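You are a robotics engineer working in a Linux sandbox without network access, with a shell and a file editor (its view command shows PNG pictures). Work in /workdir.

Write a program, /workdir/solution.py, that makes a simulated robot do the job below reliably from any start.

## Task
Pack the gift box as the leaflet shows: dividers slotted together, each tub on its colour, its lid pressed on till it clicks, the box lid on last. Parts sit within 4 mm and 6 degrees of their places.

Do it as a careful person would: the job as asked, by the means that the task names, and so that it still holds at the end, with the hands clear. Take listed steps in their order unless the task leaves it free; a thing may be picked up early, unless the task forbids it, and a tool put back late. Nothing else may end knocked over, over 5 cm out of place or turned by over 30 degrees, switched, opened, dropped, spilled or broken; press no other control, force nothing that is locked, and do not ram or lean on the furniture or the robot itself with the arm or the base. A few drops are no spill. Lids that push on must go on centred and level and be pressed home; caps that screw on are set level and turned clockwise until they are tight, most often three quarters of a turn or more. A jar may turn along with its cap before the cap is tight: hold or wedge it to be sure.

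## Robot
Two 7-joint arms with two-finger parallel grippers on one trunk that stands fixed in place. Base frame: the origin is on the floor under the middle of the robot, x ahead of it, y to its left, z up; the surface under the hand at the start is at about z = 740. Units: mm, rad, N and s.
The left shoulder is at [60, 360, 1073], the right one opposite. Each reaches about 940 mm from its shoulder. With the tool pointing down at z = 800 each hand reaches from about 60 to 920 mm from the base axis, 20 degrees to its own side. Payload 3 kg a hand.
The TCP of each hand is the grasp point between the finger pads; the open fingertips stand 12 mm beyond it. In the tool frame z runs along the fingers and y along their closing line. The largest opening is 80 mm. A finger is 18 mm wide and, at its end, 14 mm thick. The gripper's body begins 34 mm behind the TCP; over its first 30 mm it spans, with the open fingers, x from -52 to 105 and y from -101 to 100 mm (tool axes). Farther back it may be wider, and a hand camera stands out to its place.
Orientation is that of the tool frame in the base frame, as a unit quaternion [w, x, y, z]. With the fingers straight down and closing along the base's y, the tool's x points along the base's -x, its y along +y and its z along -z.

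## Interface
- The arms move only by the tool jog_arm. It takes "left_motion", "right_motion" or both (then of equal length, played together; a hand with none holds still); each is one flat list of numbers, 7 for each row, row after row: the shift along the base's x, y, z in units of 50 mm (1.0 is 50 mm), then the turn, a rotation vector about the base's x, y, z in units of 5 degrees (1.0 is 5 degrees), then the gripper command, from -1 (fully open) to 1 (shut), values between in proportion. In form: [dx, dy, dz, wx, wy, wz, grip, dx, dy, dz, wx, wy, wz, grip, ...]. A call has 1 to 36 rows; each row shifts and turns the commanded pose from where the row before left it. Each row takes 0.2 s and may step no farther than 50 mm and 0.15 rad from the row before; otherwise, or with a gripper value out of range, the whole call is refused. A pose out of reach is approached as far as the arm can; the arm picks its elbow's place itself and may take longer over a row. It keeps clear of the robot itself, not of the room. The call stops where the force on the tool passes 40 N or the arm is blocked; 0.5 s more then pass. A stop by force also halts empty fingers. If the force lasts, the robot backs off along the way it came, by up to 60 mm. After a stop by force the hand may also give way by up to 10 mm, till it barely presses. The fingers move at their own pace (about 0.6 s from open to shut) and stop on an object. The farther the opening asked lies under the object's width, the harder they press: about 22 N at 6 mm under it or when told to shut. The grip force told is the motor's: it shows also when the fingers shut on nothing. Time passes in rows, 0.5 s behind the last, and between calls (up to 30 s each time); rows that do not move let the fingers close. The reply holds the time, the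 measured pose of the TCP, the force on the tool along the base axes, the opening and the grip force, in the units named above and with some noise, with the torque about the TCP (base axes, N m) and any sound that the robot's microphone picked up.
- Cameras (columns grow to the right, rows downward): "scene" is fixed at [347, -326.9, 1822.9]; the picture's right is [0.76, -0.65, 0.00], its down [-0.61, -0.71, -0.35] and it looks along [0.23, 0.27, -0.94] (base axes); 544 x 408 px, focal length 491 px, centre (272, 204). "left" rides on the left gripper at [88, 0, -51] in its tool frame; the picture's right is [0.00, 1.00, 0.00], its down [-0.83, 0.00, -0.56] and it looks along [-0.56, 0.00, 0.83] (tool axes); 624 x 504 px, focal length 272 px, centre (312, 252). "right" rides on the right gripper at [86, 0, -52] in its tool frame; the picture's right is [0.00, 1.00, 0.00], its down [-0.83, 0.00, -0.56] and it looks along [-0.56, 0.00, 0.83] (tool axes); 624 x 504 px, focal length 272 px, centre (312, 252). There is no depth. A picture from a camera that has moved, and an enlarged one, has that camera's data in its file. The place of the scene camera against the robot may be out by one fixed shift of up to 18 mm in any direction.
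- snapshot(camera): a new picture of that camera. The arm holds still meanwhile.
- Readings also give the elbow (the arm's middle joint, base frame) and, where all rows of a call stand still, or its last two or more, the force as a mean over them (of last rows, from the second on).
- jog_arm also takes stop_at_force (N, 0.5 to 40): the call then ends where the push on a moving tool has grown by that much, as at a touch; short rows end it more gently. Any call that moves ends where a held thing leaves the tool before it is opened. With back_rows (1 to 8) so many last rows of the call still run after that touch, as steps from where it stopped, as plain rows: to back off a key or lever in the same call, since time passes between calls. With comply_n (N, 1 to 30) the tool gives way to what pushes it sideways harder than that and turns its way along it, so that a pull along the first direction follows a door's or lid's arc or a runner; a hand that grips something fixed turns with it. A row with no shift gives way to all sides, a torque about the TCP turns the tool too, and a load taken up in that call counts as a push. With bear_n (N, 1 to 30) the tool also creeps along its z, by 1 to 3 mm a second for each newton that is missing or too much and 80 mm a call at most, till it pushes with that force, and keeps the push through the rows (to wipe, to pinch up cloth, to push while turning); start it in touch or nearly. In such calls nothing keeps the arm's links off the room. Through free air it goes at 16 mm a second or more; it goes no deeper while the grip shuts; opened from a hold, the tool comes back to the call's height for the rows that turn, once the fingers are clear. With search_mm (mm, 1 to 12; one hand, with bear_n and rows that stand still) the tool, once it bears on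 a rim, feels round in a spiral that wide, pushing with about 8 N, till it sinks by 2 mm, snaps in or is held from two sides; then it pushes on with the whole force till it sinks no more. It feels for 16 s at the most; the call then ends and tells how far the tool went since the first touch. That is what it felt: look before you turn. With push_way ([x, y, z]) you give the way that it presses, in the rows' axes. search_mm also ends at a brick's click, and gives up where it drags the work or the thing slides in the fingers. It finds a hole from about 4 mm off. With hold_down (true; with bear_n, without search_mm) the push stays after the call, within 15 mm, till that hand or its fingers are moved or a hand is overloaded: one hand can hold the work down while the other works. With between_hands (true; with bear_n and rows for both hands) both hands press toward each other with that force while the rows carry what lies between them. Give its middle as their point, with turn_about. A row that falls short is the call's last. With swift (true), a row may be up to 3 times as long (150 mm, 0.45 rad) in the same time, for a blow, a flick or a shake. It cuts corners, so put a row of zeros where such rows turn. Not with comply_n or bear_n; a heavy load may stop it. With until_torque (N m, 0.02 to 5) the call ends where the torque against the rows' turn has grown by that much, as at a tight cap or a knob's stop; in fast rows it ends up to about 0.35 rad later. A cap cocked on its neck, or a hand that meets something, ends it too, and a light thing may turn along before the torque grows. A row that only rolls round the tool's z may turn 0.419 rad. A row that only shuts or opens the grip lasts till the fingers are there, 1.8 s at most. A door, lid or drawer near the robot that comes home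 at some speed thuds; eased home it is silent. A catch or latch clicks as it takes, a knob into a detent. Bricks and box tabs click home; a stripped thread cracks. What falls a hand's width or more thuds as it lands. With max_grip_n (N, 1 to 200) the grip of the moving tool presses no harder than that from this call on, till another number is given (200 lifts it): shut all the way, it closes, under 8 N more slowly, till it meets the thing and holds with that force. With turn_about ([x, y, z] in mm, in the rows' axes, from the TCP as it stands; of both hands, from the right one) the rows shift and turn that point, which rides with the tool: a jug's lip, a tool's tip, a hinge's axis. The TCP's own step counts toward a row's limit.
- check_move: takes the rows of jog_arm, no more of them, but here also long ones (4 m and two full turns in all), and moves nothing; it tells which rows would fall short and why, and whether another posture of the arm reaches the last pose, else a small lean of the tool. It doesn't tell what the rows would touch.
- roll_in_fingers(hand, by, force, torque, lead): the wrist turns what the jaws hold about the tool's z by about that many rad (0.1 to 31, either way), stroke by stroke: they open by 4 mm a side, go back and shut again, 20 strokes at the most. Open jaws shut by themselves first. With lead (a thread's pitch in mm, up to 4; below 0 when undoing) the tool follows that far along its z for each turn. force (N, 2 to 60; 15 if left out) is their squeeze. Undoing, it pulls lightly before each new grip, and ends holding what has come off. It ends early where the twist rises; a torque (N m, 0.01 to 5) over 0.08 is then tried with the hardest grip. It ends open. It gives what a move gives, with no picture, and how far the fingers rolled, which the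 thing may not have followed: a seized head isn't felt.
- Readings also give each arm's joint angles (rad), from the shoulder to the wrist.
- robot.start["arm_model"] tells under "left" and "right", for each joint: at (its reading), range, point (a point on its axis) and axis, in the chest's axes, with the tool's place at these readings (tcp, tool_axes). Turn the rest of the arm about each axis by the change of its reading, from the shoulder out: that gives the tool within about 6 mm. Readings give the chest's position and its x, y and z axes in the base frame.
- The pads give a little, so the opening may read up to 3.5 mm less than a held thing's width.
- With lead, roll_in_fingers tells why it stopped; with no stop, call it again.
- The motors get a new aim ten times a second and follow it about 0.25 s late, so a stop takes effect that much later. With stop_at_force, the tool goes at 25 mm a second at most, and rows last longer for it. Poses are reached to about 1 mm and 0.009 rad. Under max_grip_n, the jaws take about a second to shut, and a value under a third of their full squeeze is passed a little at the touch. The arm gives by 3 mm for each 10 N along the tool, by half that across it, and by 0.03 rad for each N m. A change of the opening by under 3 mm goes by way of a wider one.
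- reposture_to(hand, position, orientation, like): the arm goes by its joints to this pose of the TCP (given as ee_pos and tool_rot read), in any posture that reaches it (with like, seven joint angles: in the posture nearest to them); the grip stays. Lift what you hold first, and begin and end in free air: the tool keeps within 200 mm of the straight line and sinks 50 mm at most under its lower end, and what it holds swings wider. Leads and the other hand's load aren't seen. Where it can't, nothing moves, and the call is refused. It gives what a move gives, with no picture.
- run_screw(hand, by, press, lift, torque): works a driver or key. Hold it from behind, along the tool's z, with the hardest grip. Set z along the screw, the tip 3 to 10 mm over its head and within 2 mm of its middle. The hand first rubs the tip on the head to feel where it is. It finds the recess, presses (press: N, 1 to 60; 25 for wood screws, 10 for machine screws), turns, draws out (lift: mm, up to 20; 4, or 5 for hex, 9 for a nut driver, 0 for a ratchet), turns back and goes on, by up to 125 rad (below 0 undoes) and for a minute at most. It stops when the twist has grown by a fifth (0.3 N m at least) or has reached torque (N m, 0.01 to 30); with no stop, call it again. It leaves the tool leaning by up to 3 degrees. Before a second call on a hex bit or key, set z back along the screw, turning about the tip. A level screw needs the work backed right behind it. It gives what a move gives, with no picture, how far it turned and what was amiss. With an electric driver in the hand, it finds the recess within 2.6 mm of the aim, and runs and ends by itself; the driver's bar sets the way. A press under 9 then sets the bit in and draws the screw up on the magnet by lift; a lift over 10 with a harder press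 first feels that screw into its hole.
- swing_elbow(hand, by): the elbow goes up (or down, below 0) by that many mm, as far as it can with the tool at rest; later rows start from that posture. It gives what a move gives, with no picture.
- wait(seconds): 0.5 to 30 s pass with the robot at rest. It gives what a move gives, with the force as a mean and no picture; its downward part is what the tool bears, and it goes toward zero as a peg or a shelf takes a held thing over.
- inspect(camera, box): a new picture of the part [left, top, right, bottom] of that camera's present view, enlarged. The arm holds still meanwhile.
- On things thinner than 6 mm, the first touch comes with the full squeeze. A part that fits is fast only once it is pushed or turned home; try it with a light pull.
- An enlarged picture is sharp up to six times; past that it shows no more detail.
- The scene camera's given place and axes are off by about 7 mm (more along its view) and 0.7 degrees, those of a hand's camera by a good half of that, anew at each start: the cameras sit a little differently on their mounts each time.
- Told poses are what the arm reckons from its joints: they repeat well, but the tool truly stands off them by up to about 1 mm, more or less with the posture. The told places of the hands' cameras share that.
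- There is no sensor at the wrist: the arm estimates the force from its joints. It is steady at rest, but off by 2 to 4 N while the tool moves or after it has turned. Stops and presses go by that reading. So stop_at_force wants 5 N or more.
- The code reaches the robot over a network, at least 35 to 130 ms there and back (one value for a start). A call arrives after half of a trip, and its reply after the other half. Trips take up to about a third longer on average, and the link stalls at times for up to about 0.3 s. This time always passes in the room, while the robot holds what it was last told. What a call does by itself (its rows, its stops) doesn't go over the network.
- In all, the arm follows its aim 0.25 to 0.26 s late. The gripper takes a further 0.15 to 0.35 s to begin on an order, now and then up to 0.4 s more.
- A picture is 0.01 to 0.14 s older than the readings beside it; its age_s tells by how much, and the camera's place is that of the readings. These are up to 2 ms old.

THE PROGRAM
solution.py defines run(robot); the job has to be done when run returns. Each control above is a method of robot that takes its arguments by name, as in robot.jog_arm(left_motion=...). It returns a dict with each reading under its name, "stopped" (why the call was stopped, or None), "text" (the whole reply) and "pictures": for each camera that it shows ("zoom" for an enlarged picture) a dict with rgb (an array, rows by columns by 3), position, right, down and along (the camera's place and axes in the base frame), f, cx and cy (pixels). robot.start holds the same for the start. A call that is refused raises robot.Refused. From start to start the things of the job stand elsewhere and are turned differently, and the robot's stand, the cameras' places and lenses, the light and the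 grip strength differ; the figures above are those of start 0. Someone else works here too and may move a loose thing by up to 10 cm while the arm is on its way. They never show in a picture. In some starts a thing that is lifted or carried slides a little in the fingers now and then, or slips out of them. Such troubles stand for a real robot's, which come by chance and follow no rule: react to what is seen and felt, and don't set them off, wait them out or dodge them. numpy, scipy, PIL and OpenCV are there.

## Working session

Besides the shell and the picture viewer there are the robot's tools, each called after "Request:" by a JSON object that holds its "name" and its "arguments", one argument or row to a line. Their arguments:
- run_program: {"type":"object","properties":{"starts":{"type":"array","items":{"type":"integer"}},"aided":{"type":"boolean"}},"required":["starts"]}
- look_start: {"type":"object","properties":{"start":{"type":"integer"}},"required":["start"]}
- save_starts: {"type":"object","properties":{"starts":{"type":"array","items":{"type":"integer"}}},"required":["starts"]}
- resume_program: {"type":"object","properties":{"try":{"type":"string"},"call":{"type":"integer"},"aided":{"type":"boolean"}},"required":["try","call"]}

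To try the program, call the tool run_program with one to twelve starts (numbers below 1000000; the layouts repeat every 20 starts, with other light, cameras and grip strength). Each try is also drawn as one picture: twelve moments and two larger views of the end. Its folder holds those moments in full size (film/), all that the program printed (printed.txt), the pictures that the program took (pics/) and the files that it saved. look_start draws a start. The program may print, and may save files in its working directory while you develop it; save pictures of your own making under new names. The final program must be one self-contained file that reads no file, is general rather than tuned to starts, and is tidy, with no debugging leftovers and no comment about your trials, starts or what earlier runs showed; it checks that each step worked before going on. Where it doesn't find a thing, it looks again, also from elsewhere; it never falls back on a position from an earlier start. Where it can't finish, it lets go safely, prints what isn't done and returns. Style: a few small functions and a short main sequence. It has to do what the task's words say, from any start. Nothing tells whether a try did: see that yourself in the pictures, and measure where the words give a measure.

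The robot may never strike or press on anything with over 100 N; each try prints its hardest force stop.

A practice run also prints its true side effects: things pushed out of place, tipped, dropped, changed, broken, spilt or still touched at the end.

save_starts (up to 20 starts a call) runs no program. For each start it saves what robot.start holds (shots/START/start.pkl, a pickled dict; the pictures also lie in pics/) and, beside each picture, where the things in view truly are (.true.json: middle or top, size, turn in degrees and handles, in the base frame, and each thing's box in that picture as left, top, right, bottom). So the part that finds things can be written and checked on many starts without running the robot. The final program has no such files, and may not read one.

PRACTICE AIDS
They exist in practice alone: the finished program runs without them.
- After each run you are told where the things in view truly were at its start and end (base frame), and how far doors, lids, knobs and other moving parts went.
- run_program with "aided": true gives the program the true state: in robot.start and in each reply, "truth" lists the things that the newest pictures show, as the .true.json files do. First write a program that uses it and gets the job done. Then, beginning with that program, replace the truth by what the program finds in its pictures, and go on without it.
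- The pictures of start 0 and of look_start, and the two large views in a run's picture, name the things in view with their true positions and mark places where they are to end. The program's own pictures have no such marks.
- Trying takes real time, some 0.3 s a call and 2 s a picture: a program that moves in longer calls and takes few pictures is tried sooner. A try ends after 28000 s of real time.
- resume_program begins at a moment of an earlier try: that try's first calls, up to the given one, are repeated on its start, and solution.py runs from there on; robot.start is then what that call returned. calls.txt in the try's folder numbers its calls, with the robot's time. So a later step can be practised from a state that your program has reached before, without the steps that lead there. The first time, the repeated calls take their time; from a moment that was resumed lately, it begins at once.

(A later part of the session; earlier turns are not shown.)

Request:
{"name": "run_program", "arguments": {
  "starts": [63,64,65,66,67,68,69,70,71,72,73,74],
  "aided": false
}}

```text
start 63: the program ran to its end; ended at 642 s after 349 calls; force stops 0; side effects: none; picture: runs/036_start63/film.png
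truly, at the start (base frame, mm): gift box middle [655.0, -80.0, 755.0], turned -83.0 degrees; long divider middle [817.0, 200.0, 761.0], turned -90.0 degrees; short divider middle [783.0, 200.0, 761.0], turned -90.0 degrees; short divider middle [749.0, 200.0, 761.0], turned -90.0 degrees; cashew tub middle [570.0, 242.0, 765.0], turned 20.0 degrees; almond tub middle [682.0, 176.0, 765.0], turned -161.0 degrees; pistachio tub middle [677.0, 264.0, 765.0], turned -72.0 degrees; raisin tub middle [590.0, 102.0, 765.0], turned -29.0 degrees; date tub middle [523.0, -35.0, 761.0], turned 103.0 degrees; walnut tub middle [647.0, 364.0, 761.0], turned 153.0 degrees; gift box lid middle [834.0, -367.0, 767.0], turned -97.0 degrees; tub lid middle [653.0, -264.0, 750.0], turned 90.0 degrees; tub lid middle [653.0, -340.0, 750.0], turned 90.0 degrees; tub lid middle [653.0, -416.0, 750.0], turned 90.0 degrees; tub lid middle [573.0, -264.0, 750.0], turned 90.0 degrees; tub lid middle [573.0, -340.0, 750.0], turned 90.0 degrees
truly, at the end (base frame, mm): gift box middle [655.0, -81.0, 755.0], turned -83.0 degrees; gift box lid middle [657.0, -82.0, 783.0], turned -83.0 degrees; tub tray middle [628.0, 179.0, 746.0], turned -89.0 degrees; lid tray middle [613.0, -340.0, 746.0], turned -90.0 degrees; card holder middle [787.0, 200.0, 748.0], turned -90.0 degrees
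The gift box is packed.

start 64: the program ran to its end; ended at 696 s after 379 calls; force stops 0; side effects: none; picture: runs/036_start64/film.png
truly, at the start (base frame, mm): gift box middle [528.0, -70.0, 755.0], turned -90.0 degrees; long divider middle [658.0, 208.0, 761.0], turned -86.0 degrees; short divider middle [624.0, 205.0, 761.0], turned -86.0 degrees; short divider middle [591.0, 203.0, 761.0], turned -86.0 degrees; cashew tub middle [398.0, -106.0, 761.0], turned -153.0 degrees; pistachio tub middle [466.0, 363.0, 761.0], turned 27.0 degrees; raisin tub middle [495.0, 223.0, 765.0], turned -4.0 degrees; date tub middle [509.0, 120.0, 765.0], turned 141.0 degrees; walnut tub middle [424.0, 107.0, 765.0], turned -125.0 degrees; gift box lid middle [650.0, -346.0, 767.0], turned -86.0 degrees; tub lid middle [503.0, -264.0, 750.0], turned 90.0 degrees; tub lid middle [503.0, -340.0, 750.0], turned 90.0 degrees; tub lid middle [493.0, -415.0, 750.0], turned 12.0 degrees; tub lid middle [423.0, -264.0, 750.0], turned 90.0 degrees; tub lid middle [423.0, -340.0, 750.0], turned 90.0 degrees; tub lid middle [469.0, -580.0, 746.0], turned -150.0 degrees
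truly, at the end (base frame, mm): gift box middle [528.0, -73.0, 755.0], turned -90.0 degrees; gift box lid middle [527.0, -73.0, 783.0], turned -90.0 degrees; card holder middle [625.0, 205.0, 748.0], turned -87.0 degrees; tub tray middle [463.0, 200.0, 746.0], turned -90.0 degrees; lid tray middle [463.0, -340.0, 746.0], turned -90.0 degrees
The gift box is packed.

start 65: the program ran to its end; ended at 824 s after 416 calls; force stops 0; side effects: none; picture: runs/036_start65/film.png
truly, at the start (base frame, mm): gift box middle [628.0, -20.0, 755.0], turned -90.0 degrees; long divider middle [759.0, 267.0, 761.0], turned -86.0 degrees; short divider middle [725.0, 265.0, 761.0], turned -86.0 degrees; short divider middle [691.0, 262.0, 761.0], turned -86.0 degrees; cashew tub middle [523.0, 250.0, 765.0], turned -90.0 degrees; almond tub middle [507.0, 330.0, 765.0], turned 137.0 degrees; pistachio tub middle [610.0, 402.0, 761.0], turned 165.0 degrees; raisin tub middle [490.0, 72.0, 761.0], turned 104.0 degrees; date tub middle [603.0, 250.0, 765.0], turned -10.0 degrees; walnut tub middle [493.0, 417.0, 761.0], turned -168.0 degrees; gift box lid middle [750.0, -303.0, 767.0], turned -89.0 degrees; tub lid middle [603.0, -214.0, 750.0], turned 90.0 degrees; tub lid middle [603.0, -290.0, 750.0], turned 90.0 degrees; tub lid middle [603.0, -366.0, 750.0], turned 90.0 degrees; tub lid middle [523.0, -214.0, 750.0], turned 90.0 degrees; tub lid middle [523.0, -290.0, 750.0], turned 90.0 degrees
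truly, at the end (base frame, mm): gift box middle [628.0, -20.0, 755.0], turned -90.0 degrees; gift box lid middle [630.0, -21.0, 783.0], turned -90.0 degrees; tub tray middle [563.0, 250.0, 746.0], turned -90.0 degrees; lid tray middle [563.0, -290.0, 746.0], turned -90.0 degrees; card holder middle [725.0, 265.0, 748.0], turned -86.0 degrees
Setback: the left hand was stopped: stopped in row 6 (left hand): the held thing left the tool; the commanded pose is now the measured one
Setback: the left hand was stopped: stopped in row 12 (left hand): the held thing left the tool; the commanded pose is now the measured one
The gift box is packed.

start 66: the program ran to its end; ended at 720 s after 375 calls; force stops 1, the hardest at 40 N; side effects: none; picture: runs/036_start66/film.png
truly, at the start (base frame, mm): gift box middle [610.0, -107.0, 755.0], turned -91.0 degrees; long divider middle [758.0, 184.0, 761.0], turned -86.0 degrees; short divider middle [724.0, 181.0, 761.0], turned -86.0 degrees; short divider middle [690.0, 178.0, 761.0], turned -86.0 degrees; cashew tub middle [525.0, 318.0, 761.0], turned 134.0 degrees; almond tub middle [479.0, -17.0, 761.0], turned 113.0 degrees; pistachio tub middle [603.0, 226.0, 765.0], turned -50.0 degrees; raisin tub middle [444.0, -139.0, 761.0], turned -56.0 degrees; date tub middle [603.0, 150.0, 765.0], turned -10.0 degrees; walnut tub middle [506.0, 79.0, 765.0], turned 6.0 degrees; gift box lid middle [759.0, -420.0, 767.0], turned -87.0 degrees; tub lid middle [603.0, -314.0, 750.0], turned 90.0 degrees; tub lid middle [603.0, -390.0, 750.0], turned 90.0 degrees; tub lid middle [603.0, -466.0, 750.0], turned 90.0 degrees; tub lid middle [523.0, -314.0, 750.0], turned 90.0 degrees; tub lid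 middle [523.0, -390.0, 750.0], turned 90.0 degrees
truly, at the end (base frame, mm): gift box middle [611.0, -106.0, 755.0], turned -91.0 degrees; gift box lid middle [610.0, -106.0, 783.0], turned -91.0 degrees; lid tray middle [563.0, -390.0, 746.0], turned -90.0 degrees; tub tray middle [563.0, 150.0, 746.0], turned -90.0 degrees; card holder middle [724.0, 181.0, 748.0], turned -86.0 degrees
Setback: the left hand was stopped: stopped in row 6 (left hand): the held thing left the tool; the commanded pose is now the measured one
The gift box is packed.

start 67: the program ran to its end; ended at 654 s after 354 calls; force stops 0; side effects: none; picture: runs/036_start67/film.png
truly, at the start (base frame, mm): gift box middle [671.0, -32.0, 755.0], turned -90.0 degrees; long divider middle [821.0, 275.0, 761.0], turned -89.0 degrees; short divider middle [787.0, 275.0, 761.0], turned -89.0 degrees; short divider middle [753.0, 275.0, 761.0], turned -89.0 degrees; cashew tub middle [570.0, 302.0, 765.0], turned 79.0 degrees; almond tub middle [551.0, 64.0, 761.0], turned 8.0 degrees; pistachio tub middle [653.0, 326.0, 765.0], turned -50.0 degrees; raisin tub middle [573.0, 174.0, 765.0], turned -30.0 degrees; date tub middle [664.0, 185.0, 765.0], turned -147.0 degrees; walnut tub middle [664.0, 418.0, 761.0], turned -119.0 degrees; gift box lid middle [836.0, -343.0, 767.0], turned -102.0 degrees; tub lid middle [653.0, -214.0, 750.0], turned 90.0 degrees; tub lid middle [653.0, -290.0, 750.0], turned 90.0 degrees; tub lid middle [653.0, -366.0, 750.0], turned 90.0 degrees; tub lid middle [573.0, -214.0, 750.0], turned 90.0 degrees; tub lid middle [573.0, -290.0, 750.0], turned 90.0 degrees
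truly, at the end (base frame, mm): gift box middle [670.0, -33.0, 755.0], turned -90.0 degrees; gift box lid middle [670.0, -33.0, 783.0], turned -90.0 degrees; tub tray middle [613.0, 250.0, 746.0], turned -90.0 degrees; lid tray middle [613.0, -290.0, 746.0], turned -90.0 degrees; card holder middle [787.0, 275.0, 748.0], turned -89.0 degrees
The gift box is packed.

start 68: the program ran to its end; ended at 705 s after 371 calls; force stops 0; side effects: none; picture: runs/036_start68/film.png
truly, at the start (base frame, mm): gift box middle [631.0, -27.0, 755.0], turned -89.0 degrees; long divider middle [767.0, 250.0, 761.0], turned -90.0 degrees; short divider middle [733.0, 250.0, 761.0], turned -90.0 degrees; short divider middle [699.0, 250.0, 761.0], turned -90.0 degrees; cashew tub middle [501.0, 282.0, 765.0], turned 38.0 degrees; almond tub middle [547.0, 168.0, 765.0], turned 26.0 degrees; pistachio tub middle [611.0, 411.0, 761.0], turned -104.0 degrees; raisin tub middle [490.0, 16.0, 761.0], turned 147.0 degrees; date tub middle [607.0, 267.0, 765.0], turned -94.0 degrees; walnut tub middle [507.0, 413.0, 761.0], turned -3.0 degrees; gift box lid middle [792.0, -332.0, 767.0], turned -71.0 degrees; tub lid middle [603.0, -198.0, 750.0], turned -53.0 degrees; tub lid middle [603.0, -290.0, 750.0], turned 90.0 degrees; tub lid middle [603.0, -366.0, 750.0], turned 90.0 degrees; tub lid middle [523.0, -214.0, 750.0], turned 90.0 degrees; tub lid middle [523.0, -290.0, 750.0], turned 90.0 degrees
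truly, at the end (base frame, mm): gift box middle [631.0, -28.0, 755.0], turned -89.0 degrees; gift box lid middle [631.0, -28.0, 783.0], turned -89.0 degrees; tub tray middle [561.0, 239.0, 746.0], turned -82.0 degrees; lid tray middle [563.0, -290.0, 746.0], turned -90.0 degrees; card holder middle [733.0, 250.0, 748.0], turned -90.0 degrees
Setback: the fingers missed the tub lid
The gift box is packed.

start 69: the program ran to its end; ended at 658 s after 348 calls; force stops 0; side effects: none; picture: runs/036_start69/film.png
truly, at the start (base frame, mm): gift box middle [660.0, -22.0, 755.0], turned -85.0 degrees; long divider middle [817.0, 250.0, 761.0], turned -90.0 degrees; short divider middle [783.0, 250.0, 761.0], turned -90.0 degrees; short divider middle [749.0, 250.0, 761.0], turned -90.0 degrees; cashew tub middle [573.0, 250.0, 765.0], turned -90.0 degrees; almond tub middle [653.0, 174.0, 765.0], turned -70.0 degrees; pistachio tub middle [594.0, 321.0, 765.0], turned -14.0 degrees; raisin tub middle [573.0, 174.0, 765.0], turned -30.0 degrees; date tub middle [532.0, 8.0, 761.0], turned -17.0 degrees; walnut tub middle [692.0, 410.0, 761.0], turned -160.0 degrees; gift box lid middle [815.0, -289.0, 767.0], turned -90.0 degrees; tub lid middle [653.0, -214.0, 750.0], turned 93.0 degrees; tub lid middle [657.0, -290.0, 750.0], turned 93.0 degrees; tub lid middle [662.0, -366.0, 750.0], turned 93.0 degrees; tub lid middle [573.0, -219.0, 750.0], turned 93.0 degrees; tub lid middle [577.0, -295.0, 750.0], turned 93.0 degrees
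truly, at the end (base frame, mm): gift box middle [660.0, -25.0, 755.0], turned -85.0 degrees; gift box lid middle [661.0, -25.0, 783.0], turned -85.0 degrees; tub tray middle [613.0, 250.0, 746.0], turned -90.0 degrees; lid tray middle [617.0, -293.0, 746.0], turned -87.0 degrees; card holder middle [786.0, 250.0, 748.0], turned -91.0 degrees
The gift box is packed.

start 70: the program ran to its end; ended at 664 s after 351 calls; force stops 0; side effects: none; picture: runs/036_start70/film.png
truly, at the start (base frame, mm): gift box middle [619.0, -21.0, 755.0], turned -89.0 degrees; long divider middle [767.0, 250.0, 761.0], turned -90.0 degrees; short divider middle [733.0, 250.0, 761.0], turned -90.0 degrees; short divider middle [699.0, 250.0, 761.0], turned -90.0 degrees; cashew tub middle [497.0, 254.0, 765.0], turned -106.0 degrees; almond tub middle [493.0, 416.0, 761.0], turned 10.0 degrees; pistachio tub middle [585.0, 320.0, 765.0], turned -49.0 degrees; raisin tub middle [507.0, 168.0, 765.0], turned -29.0 degrees; date tub middle [481.0, 31.0, 761.0], turned -166.0 degrees; walnut tub middle [676.0, 483.0, 761.0], turned -94.0 degrees; gift box lid middle [786.0, -340.0, 767.0], turned -90.0 degrees; tub lid middle [603.0, -214.0, 750.0], turned 90.0 degrees; tub lid middle [603.0, -290.0, 750.0], turned 90.0 degrees; tub lid middle [603.0, -366.0, 750.0], turned 90.0 degrees; tub lid middle [523.0, -214.0, 750.0], turned 90.0 degrees; tub lid middle [523.0, -290.0, 750.0], turned 90.0 degrees
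truly, at the end (base frame, mm): gift box middle [619.0, -19.0, 755.0], turned -89.0 degrees; gift box lid middle [619.0, -20.0, 783.0], turned -90.0 degrees; lid tray middle [563.0, -290.0, 746.0], turned -90.0 degrees; tub tray middle [546.0, 244.0, 746.0], turned -89.0 degrees; card holder middle [733.0, 250.0, 748.0], turned -90.0 degrees
The gift box is packed.

start 71: the program ran to its end; ended at 686 s after 365 calls; force stops 0; side effects: none; picture: runs/036_start71/film.png
truly, at the start (base frame, mm): gift box middle [566.0, -87.0, 755.0], turned -88.0 degrees; long divider middle [720.0, 229.0, 761.0], turned -93.0 degrees; short divider middle [686.0, 231.0, 761.0], turned -93.0 degrees; short divider middle [652.0, 233.0, 761.0], turned -93.0 degrees; cashew tub middle [436.0, 16.0, 761.0], turned -113.0 degrees; almond tub middle [553.0, 124.0, 765.0], turned -70.0 degrees; pistachio tub middle [552.0, 362.0, 761.0], turned 137.0 degrees; raisin tub middle [473.0, 124.0, 765.0], turned -30.0 degrees; date tub middle [483.0, 226.0, 765.0], turned 60.0 degrees; walnut tub middle [426.0, 363.0, 761.0], turned -156.0 degrees; gift box lid middle [723.0, -358.0, 767.0], turned -82.0 degrees; tub lid middle [553.0, -264.0, 750.0], turned 90.0 degrees; tub lid middle [553.0, -340.0, 750.0], turned 90.0 degrees; tub lid middle [553.0, -416.0, 750.0], turned 90.0 degrees; tub lid middle [473.0, -264.0, 750.0], turned 90.0 degrees; tub lid middle [473.0, -340.0, 750.0], turned 90.0 degrees
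truly, at the end (base frame, mm): gift box middle [567.0, -87.0, 755.0], turned -88.0 degrees; gift box lid middle [568.0, -87.0, 783.0], turned -88.0 degrees; card holder middle [686.0, 231.0, 748.0], turned -93.0 degrees; tub tray middle [513.0, 200.0, 746.0], turned -90.0 degrees; lid tray middle [513.0, -340.0, 746.0], turned -90.0 degrees
Setback: the fingers missed the almond tub
The gift box is packed.

start 72: the program ran to its end; ended at 682 s after 356 calls; force stops 0; side effects: none; picture: runs/036_start72/film.png
truly, at the start (base frame, mm): gift box middle [528.0, -20.0, 755.0], turned -90.0 degrees; long divider middle [659.0, 286.0, 761.0], turned -91.0 degrees; short divider middle [625.0, 287.0, 761.0], turned -91.0 degrees; short divider middle [591.0, 287.0, 761.0], turned -91.0 degrees; cashew tub middle [399.0, 233.0, 765.0], turned -87.0 degrees; almond tub middle [388.0, 54.0, 761.0], turned -63.0 degrees; pistachio tub middle [486.0, 319.0, 765.0], turned 67.0 degrees; raisin tub middle [385.0, -41.0, 761.0], turned -162.0 degrees; date tub middle [479.0, 238.0, 765.0], turned -7.0 degrees; walnut tub middle [530.0, 487.0, 761.0], turned 140.0 degrees; gift box lid middle [685.0, -305.0, 767.0], turned -78.0 degrees; tub lid middle [512.0, -210.0, 750.0], turned 90.0 degrees; tub lid middle [512.0, -286.0, 750.0], turned 90.0 degrees; tub lid middle [509.0, -379.0, 750.0], turned 77.0 degrees; tub lid middle [432.0, -210.0, 750.0], turned 90.0 degrees; tub lid middle [432.0, -286.0, 750.0], turned 90.0 degrees
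truly, at the end (base frame, mm): gift box middle [529.0, -21.0, 755.0], turned -90.0 degrees; gift box lid middle [531.0, -20.0, 783.0], turned -90.0 degrees; card holder middle [625.0, 287.0, 748.0], turned -91.0 degrees; lid tray middle [472.0, -286.0, 746.0], turned -90.0 degrees; tub tray middle [439.0, 236.0, 746.0], turned -87.0 degrees; gift box leaflet middle [799.0, 60.0, 873.0], turned -90.0 degrees
The gift box is packed.

start 73: the program ran to its end; ended at 653 s after 352 calls; force stops 0; side effects: none; picture: runs/036_start73/film.png
truly, at the start (base frame, mm): gift box middle [578.0, -70.0, 755.0], turned -90.0 degrees; long divider middle [717.0, 200.0, 761.0], turned -90.0 degrees; short divider middle [683.0, 200.0, 761.0], turned -90.0 degrees; short divider middle [649.0, 200.0, 761.0], turned -90.0 degrees; cashew tub middle [490.0, 194.0, 765.0], turned -90.0 degrees; almond tub middle [437.0, -149.0, 761.0], turned 53.0 degrees; pistachio tub middle [574.0, 223.0, 765.0], turned 26.0 degrees; raisin tub middle [491.0, 118.0, 765.0], turned -30.0 degrees; date tub middle [458.0, -8.0, 761.0], turned 87.0 degrees; walnut tub middle [490.0, 368.0, 761.0], turned 116.0 degrees; gift box lid middle [708.0, -367.0, 767.0], turned -92.0 degrees; tub lid middle [555.0, -261.0, 750.0], turned 92.0 degrees; tub lid middle [557.0, -337.0, 750.0], turned 92.0 degrees; tub lid middle [560.0, -413.0, 750.0], turned 92.0 degrees; tub lid middle [475.0, -264.0, 750.0], turned 92.0 degrees; tub lid middle [477.0, -340.0, 750.0], turned 92.0 degrees
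truly, at the end (base frame, mm): gift box middle [578.0, -70.0, 755.0], turned -90.0 degrees; gift box lid middle [579.0, -70.0, 783.0], turned -90.0 degrees; card holder middle [682.0, 200.0, 748.0], turned -90.0 degrees; tub tray middle [530.0, 195.0, 746.0], turned -90.0 degrees; lid tray middle [517.0, -338.0, 746.0], turned -88.0 degrees
The gift box is packed.

start 74: the program ran to its end; ended at 659 s after 358 calls; force stops 0; side effects: none; picture: runs/036_start74/film.png
truly, at the start (base frame, mm): gift box middle [528.0, -20.0, 755.0], turned -90.0 degrees; long divider middle [667.0, 250.0, 761.0], turned -90.0 degrees; short divider middle [633.0, 250.0, 761.0], turned -90.0 degrees; short divider middle [599.0, 250.0, 761.0], turned -90.0 degrees; cashew tub middle [474.0, 216.0, 765.0], turned -160.0 degrees; almond tub middle [439.0, 324.0, 765.0], turned 8.0 degrees; pistachio tub middle [563.0, 409.0, 761.0], turned -28.0 degrees; raisin tub middle [389.0, 80.0, 761.0], turned 39.0 degrees; date tub middle [388.0, -65.0, 761.0], turned -123.0 degrees; walnut tub middle [471.0, 409.0, 761.0], turned 97.0 degrees; gift box lid middle [665.0, -316.0, 767.0], turned -89.0 degrees; tub lid middle [512.0, -211.0, 750.0], turned 90.0 degrees; tub lid middle [512.0, -287.0, 750.0], turned 90.0 degrees; tub lid middle [513.0, -363.0, 750.0], turned 90.0 degrees; tub lid middle [432.0, -211.0, 750.0], turned 90.0 degrees; tub lid middle [432.0, -287.0, 750.0], turned 90.0 degrees
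truly, at the end (base frame, mm): gift box middle [528.0, -20.0, 755.0], turned -90.0 degrees; gift box lid middle [528.0, -20.0, 783.0], turned -89.0 degrees; card holder middle [633.0, 250.0, 748.0], turned -90.0 degrees; lid tray middle [472.0, -287.0, 746.0], turned -90.0 degrees; tub tray middle [450.0, 250.0, 746.0], turned -90.0 degrees
Setback: the almond tub is not where it was
The gift box is packed.
```

```bash
cd /workdir && cat dev/sheet.py && ls runs/036_start66 && ls runs/036_start66/pics | head -5 && ls runs/036_start66/pics | wc -l && head -20 runs/036_start66/calls.txt && cat dev/pic.py
```

```text
import pickle,sys,glob,re,cv2,numpy as np
# sheet.py RUN : the last look at the open box of every start
ims=[]
for d in sorted(glob.glob(f'/workdir/runs/{sys.argv[1]}_*')):
    L=open(d+'/log.txt').read(); m=re.findall(r'== close_box call (\d+)',L)
    C=pickle.load(open(d+'/calls.pkl','rb')); n=int(m[0]) if m else len(C)-1
    while C[n][0]!='snapshot': n-=1
    im=cv2.imdecode(list(C[n][2]['pictures'].values())[0]['rgb'],1)[::-1,::-1,::-1]
    im=np.ascontiguousarray((255*(im/255)**.75).astype(np.uint8)); im=cv2.resize(im,None,fx=.64,fy=.64,interpolation=cv2.INTER_AREA)
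    cv2.putText(im,d.split('/')[-1],(5,15),0,.5,(0,255,0)); ims.append(im)
while len(ims)%4: ims.append(ims[0]*0)
cv2.imwrite('/workdir/view/a.png',np.vstack([np.hstack(ims[i:i+4]) for i in range(0,len(ims),4)]))
calls.txt
film
film.png
pics
printed.txt
solution.py
000_left.json
000_left.png
000_right.json
000_right.png
000_scene.json
180
1 2.4 s jog_arm
2 5.4 s jog_arm
3 8.4 s jog_arm
4 9.5 s reposture_to
5 9.6 s snapshot
6 12.6 s jog_arm
7 13.8 s reposture_to
8 17.2 s jog_arm
9 17.3 s snapshot
10 20.7 s jog_arm
11 20.8 s snapshot
12 24.3 s jog_arm
13 24.4 s snapshot
14 29.8 s jog_arm
15 33.9 s jog_arm
16 33.9 s snapshot
17 37.5 s jog_arm
18 37.5 s snapshot
19 41.8 s jog_arm
20 41.9 s snapshot
import pickle,sys,cv2,numpy as np
# pic.py RUN:n RUN:n ... -> view/a.png
ims=[];cache={}
for a in sys.argv[1:]:
    r,n=a.split(':'); n=int(n)
    if r not in cache: cache[r]=pickle.load(open(f'/workdir/runs/{r}/calls.pkl','rb'))
    C=cache[r]
    while C[n][0]!='snapshot': n+=1
    im=cv2.imdecode(list(C[n][2]['pictures'].values())[0]['rgb'],1)[::-1,::-1,::-1]
    im=np.ascontiguousarray((255*(im/255)**.75).astype(np.uint8)); cv2.putText(im,f'{r} {n}',(5,495),0,.5,(0,255,0)); ims.append(im)
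cols=min(len(ims),2 if len(ims)==4 else 3)
while len(ims)%cols: ims.append(ims[0]*0)
cv2.imwrite('/workdir/view/a.png',np.vstack([np.hstack(ims[i:i+cols]) for i in range(0,len(ims),cols)]))
```

```bash
cd /workdir && ls runs/036_start66/pics | tail -24 && ls runs/036_start66/film && tail -50 runs/036_start66/calls.txt | tr '\n' ';' && cat runs/036_start66/pics/$(ls runs/036_start66/pics | tail -2 | head -1)
```

```text
365_right.json
365_right.png
375_right.json
375_right.png
377_right.json
377_right.png
379_right.json
379_right.png
386_right.json
386_right.png
396_right.json
396_right.png
399_right.json
399_right.png
401_right.json
401_right.png
409_right.json
409_right.png
410_left.json
410_left.png
419_right.json
419_right.png
420_left.json
420_left.png
00_0s.png
01_30s.png
02_59s.png
03_98s.png
04_127s.png
05_164s.png
06_208s.png
07_262s.png
08_339s.png
09_472s.png
10_584s.png
11_720s.png
326 626.0 s jog_arm;327 627.6 s jog_arm;328 629.0 s jog_arm;329 630.4 s jog_arm;330 630.5 s snapshot;331 634.8 s jog_arm;332 634.9 s snapshot;333 640.1 s jog_arm;334 640.2 s snapshot;335 641.7 s jog_arm;336 644.3 s jog_arm;337 646.2 s jog_arm;338 648.0 s jog_arm;339 653.0 s jog_arm;340 653.1 s snapshot;341 655.0 s jog_arm;342 657.8 s jog_arm;343 659.4 s jog_arm;344 660.6 s jog_arm;345 661.8 s jog_arm;346 663.0 s jog_arm;347 664.6 s jog_arm;348 666.1 s jog_arm;349 667.5 s jog_arm;350 667.5 s snapshot;351 671.8 s jog_arm;352 673.0 s reposture_to;353 673.1 s snapshot;354 679.9 s jog_arm;355 680.0 s snapshot;356 681.4 s jog_arm;357 684.0 s jog_arm;358 685.6 s jog_arm;359 687.7 s jog_arm;360 693.1 s jog_arm;361 696.5 s jog_arm;362 696.6 s snapshot;363 696.7 s snapshot;364 698.3 s jog_arm;365 702.9 s jog_arm;366 704.1 s jog_arm;367 705.8 s jog_arm;368 707.2 s jog_arm;369 708.6 s jog_arm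;370 710.0 s jog_arm;371 711.2 s jog_arm;372 711.3 s snapshot;373 711.4 s snapshot;374 714.9 s jog_arm;375 719.5 s jog_arm;{"position": [426.9, 119.9, 985.0], "right": [0.7769, 0.6295, 0.0024], "down": [0.332, -0.4131, 0.848], "along": [0.5348, -0.6581, -0.5299], "f": 271.9, "cx": 312.0, "cy": 252.0, "age_s": 0.032}
```

View /workdir/runs/036_start66/film.png

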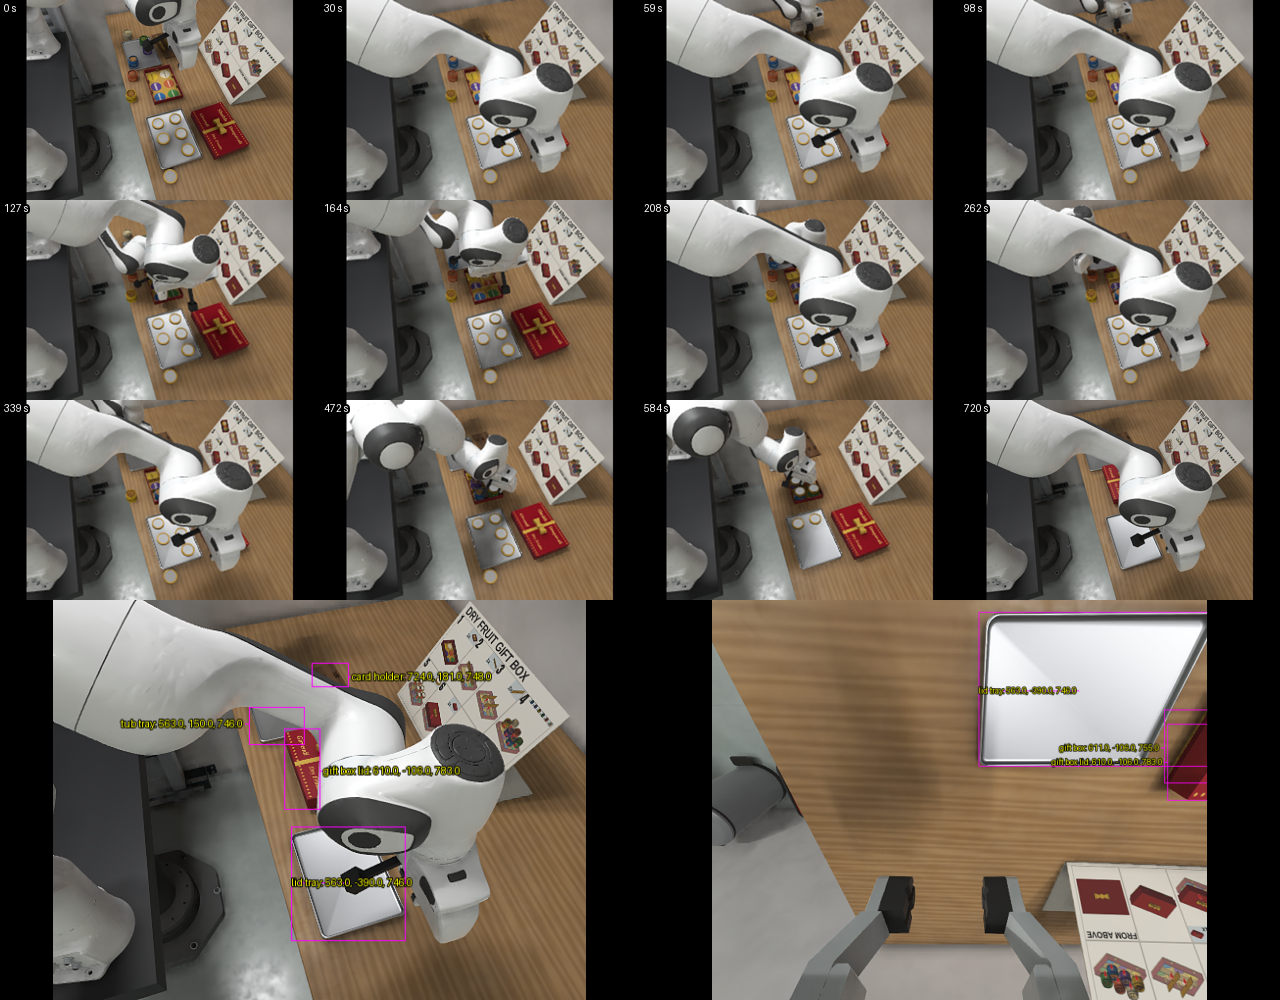

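```bash
cd /workdir && cat > dev/sheet2.py <<'E'
import sys,glob,json,cv2,numpy as np
# sheet2.py RUN [first last]: final build; the last look at the open box of every start
ims=[]
ds=sorted(glob.glob(f'/workdir/runs/{sys.argv[1]}_*'))
if len(sys.argv)>2: ds=ds[int(sys.argv[2]):int(sys.argv[3])]
for d in ds:
    fs=sorted(glob.glob(d+'/pics/*_right.json'),key=lambda f:int(f.split('/')[-1].split('_')[0]))
    P=[json.load(open(f))['position'] for f in fs]
    n=len(fs)-1
    while P[n][2]<1050: n-=1
    while P[n][2]>950: n-=1
    im=cv2.imread(fs[n][:-4]+'png')[::-1,::-1]
    im=np.ascontiguousarray((255*(im/255)**.7).astype(np.uint8))
    s=.64 if len(ds)>6 else .85
    im=cv2.resize(im,None,fx=s,fy=s,interpolation=cv2.INTER_AREA)
    cv2.putText(im,d.split('/')[-1]+' '+fs[n].split('/')[-1][:-5],(5,15),0,.5,(0,255,0)); ims.append(im)
c=4 if len(ds)>6 else 3
while len(ims)%c: ims.append(ims[0]*0)
cv2.imwrite('/workdir/view/a.png',np.vstack([np.hstack(ims[i:i+c]) for i in range(0,len(ims),c)]))
E
python dev/sheet2.py 036
```

```text
(no output)
```

View /workdir/view/a.png

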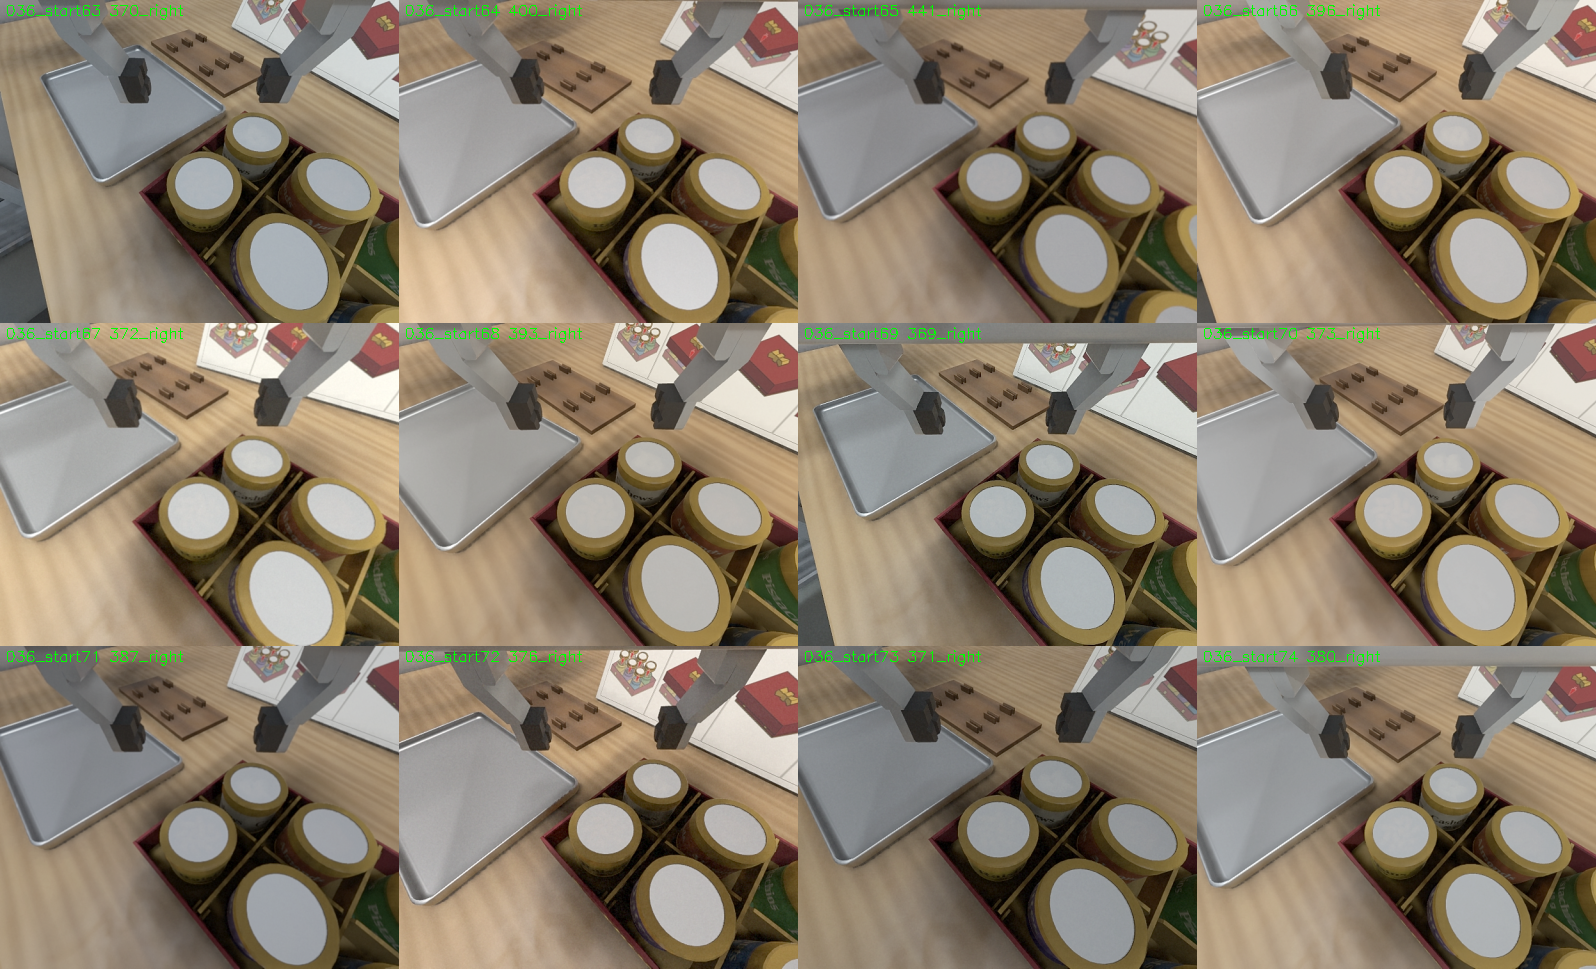

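```bash
cd /workdir && cat > dev/sheet3.py <<'E'
import sys,glob,json,cv2,numpy as np
# sheet3.py RUN: final build; the box in the last survey picture, seen from above at the lids' height
ims=[]
for d in sorted(glob.glob(f'/workdir/runs/{sys.argv[1]}_*')):
    fs=sorted(glob.glob(d+'/pics/*_right.json'),key=lambda f:int(f.split('/')[-1].split('_')[0]))
    J=[json.load(open(f)) for f in fs]
    n=len(fs)-1
    while J[n]['position'][2]<1050: n-=1
    j=J[n]; im=cv2.imread(fs[n][:-4]+'png')
    c=np.array(J[-1]['position'])   # only to centre the crop
    p=np.array(j['position']); cx,cy=p[0]-70+40-10,p[1]+340
    xs=cx+np.linspace(130,-130,320); ys=cy+np.linspace(160,-160,394)
    G=np.stack(np.meshgrid(xs,ys,[785],indexing='ij'),-1)[:,:,0]-p
    z=G@j['along']; u=j['cx']+j['f']*(G@j['right'])/z; v=j['cy']+j['f']*(G@j['down'])/z
    o=cv2.remap(im,u.astype(np.float32),v.astype(np.float32),cv2.INTER_CUBIC)
    o=np.ascontiguousarray((255*(o/255)**.7).astype(np.uint8))
    cv2.putText(o,d.split('/')[-1],(5,15),0,.5,(0,255,0)); ims.append(o)
while len(ims)%4: ims.append(ims[0]*0)
cv2.imwrite('/workdir/view/a.png',np.vstack([np.hstack(ims[i:i+4]) for i in range(0,len(ims),4)]))
E
python dev/sheet3.py 036; for s in 65 66; do echo start $s; python - <<E
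import glob,json
fs=sorted(glob.glob('/workdir/runs/036_start$s/pics/*.json'),key=lambda f:int(f.split('/')[-1].split('_')[0]))
print(' '.join(f.split('/')[-1][:-5].replace('_left','L').replace('_right','R')+'(%d,%d,%d)'%tuple(json.load(open(f))['position']) for f in fs[3:62]))
E
done
```

```text
start 65
006L(399,140,1119) 012R(507,-19,959) 014R(534,-83,984) 017R(649,-110,972) 021L(505,-18,958) 024L(532,45,984) 026L(648,71,972) 029L(587,260,988) 032L(729,424,883) 041L(609,137,915) 042R(379,-97,1010) 054L(609,137,881) 055R(380,-97,1010) 059L(587,260,987) 062L(663,383,884) 071L(506,-74,916) 072R(629,-329,1002) 083L(506,-73,880) 084R(629,-328,964) 088L(587,260,989) 091L(698,385,884) 100L(505,-5,916) 101R(628,-259,1001) 111L(506,-5,880) 112R(628,-260,965) 117L(519,251,1132) 120L(549,463,889) 127L(601,-27,892) 136L(601,-25,891) 138L(519,249,1132) 140L(433,479,889) 147L(534,-26,892) 156L(534,-27,893) 159L(518,250,1131) 161L(447,392,893) 172L(437,150,1118) 174L(519,250,1131) 176L(612,299,1103) 179L(593,100,1062) 181L(627,48,1062) 184L(386,277,903) 186L(395,388,902) 188L(505,397,903) 197L(601,41,892) 206L(601,41,892) 209L(519,249,1132) 211L(544,311,893) 222L(436,150,1118) 224L(518,250,1131) 227L(613,300,1103) 229L(591,99,1063) 231L(627,45,1063) 234L(400,49,902) 236L(410,158,902) 238L(521,169,901) 261R(533,-80,893) 270R(531,-80,892) 275L(517,251,1132) 277L(462,311,893)
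start 66
006L(398,139,1118) 011R(485,-107,958) 014R(512,-171,984) 016R(627,-198,972) 020L(488,-106,958) 023L(515,-42,984) 025L(630,-17,972) 028L(568,172,988) 031L(725,338,883) 040L(592,50,915) 041R(364,-180,1010) 053L(592,49,880) 054R(362,-177,1008) 058L(568,174,987) 061L(661,299,884) 070L(487,-159,915) 071R(604,-416,1000) 082L(486,-157,880) 083R(604,-416,965) 088L(568,174,988) 091L(695,301,885) 100L(488,-88,916) 101R(607,-347,1001) 111L(488,-89,879) 112R(606,-347,964) 117L(500,165,1132) 120L(540,289,888) 127L(581,-109,888) 136L(581,-109,888) 138L(500,165,1132) 140L(443,139,893) 147L(515,-110,893) 156L(515,-109,893) 158L(499,164,1132) 161L(417,45,888) 167L(584,-44,893) 176L(584,-43,892) 178L(500,164,1133) 181L(541,210,893) 192L(418,65,1118) 194L(499,164,1132) 196L(592,215,1103) 198L(573,15,1064) 200L(587,-11,1062) 203L(482,102,900) 205L(491,212,899) 207L(602,222,899) 216L(514,-41,893) 225L(515,-42,892) 227L(501,164,1132) 229L(463,381,888) 236L(584,24,891) 244L(584,24,892) 246L(500,165,1132) 248L(380,-77,888) 255L(516,24,892) 263L(517,26,892) 268R(499,-445,1132) 270R(478,-426,867)
```

View /workdir/view/a.png

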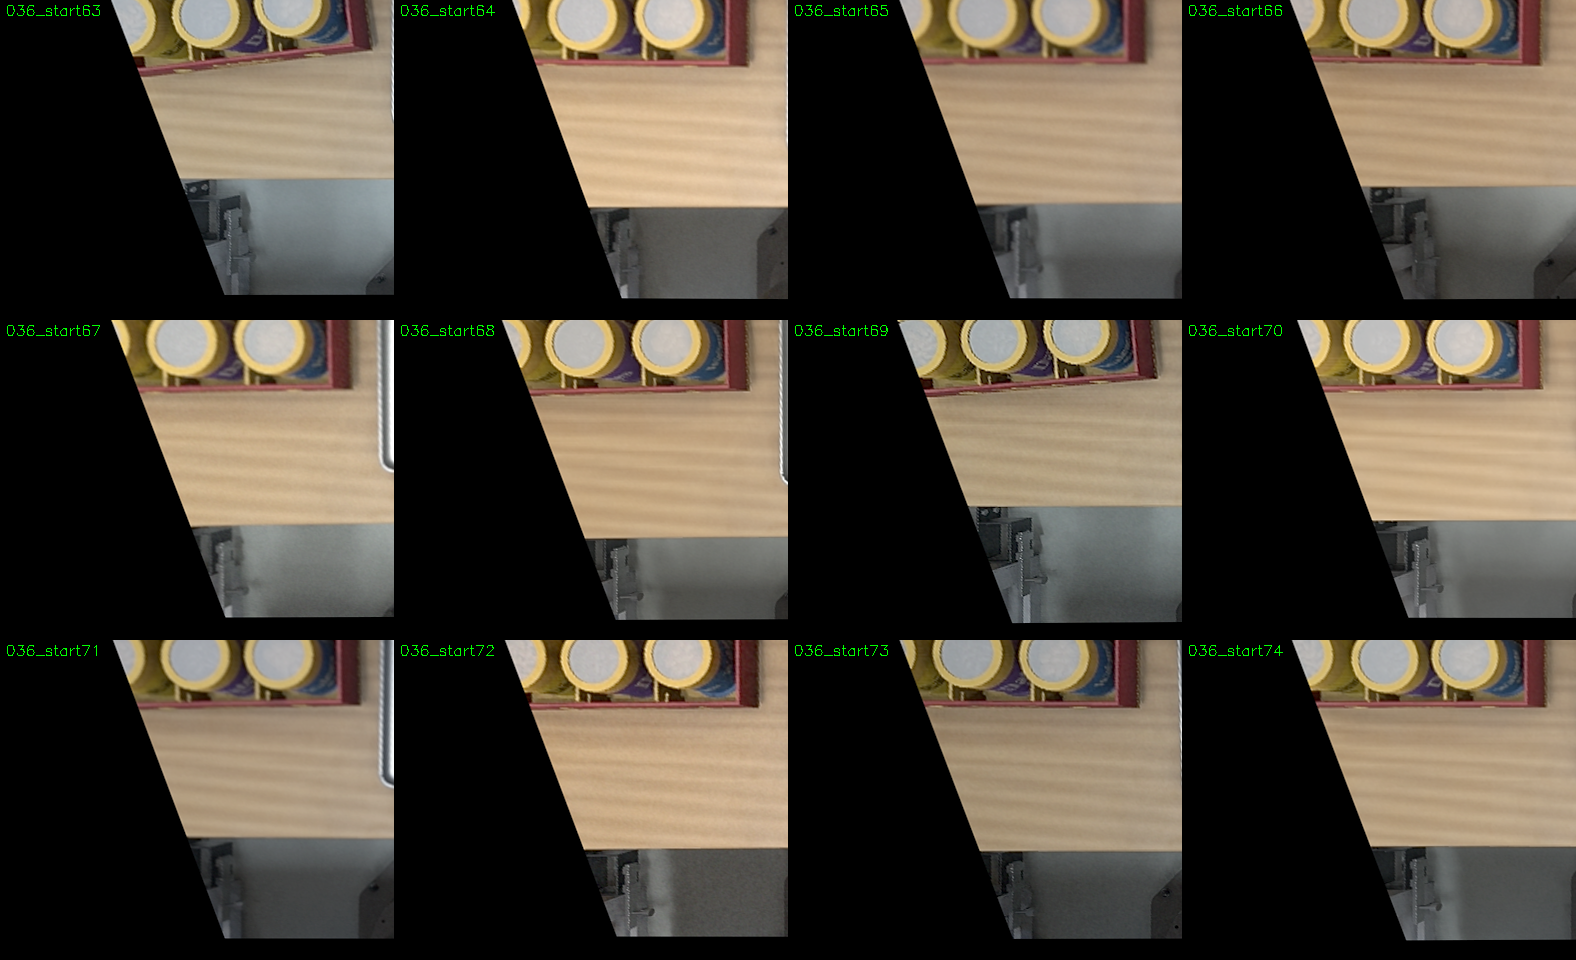

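```bash
cd /workdir && sed -i 's/cx,cy=p\[0\]-70+40-10,p\[1\]+340/cx,cy=p[0]+112,p[1]+330/; s/np.linspace(130,-130,320)/np.linspace(105,-105,290)/; s/np.linspace(160,-160,394)/np.linspace(140,-140,386)/' dev/sheet3.py && python dev/sheet3.py 036 && cp view/a.png view/b.png && python - <<'E'
import cv2,numpy as np
L=[('65','161_left'),('65','184_left'),('65','206_left'),('65','211_left'),('65','234_left'),('65','270_right'),('66','181_left'),('66','203_left'),('66','225_left')]
ims=[]
for s,n in L:
    im=cv2.imread(f'/workdir/runs/036_start{s}/pics/{n}.png')[::-1,::-1]
    im=cv2.resize(np.ascontiguousarray((255*(im/255)**.75).astype(np.uint8)),None,fx=.75,fy=.75,interpolation=cv2.INTER_AREA)
    cv2.putText(im,s+' '+n,(5,15),0,.5,(0,255,0)); ims.append(im)
cv2.imwrite('/workdir/view/a.png',np.vstack([np.hstack(ims[i:i+3]) for i in range(0,9,3)]))
E
```

```text
(no output)
```

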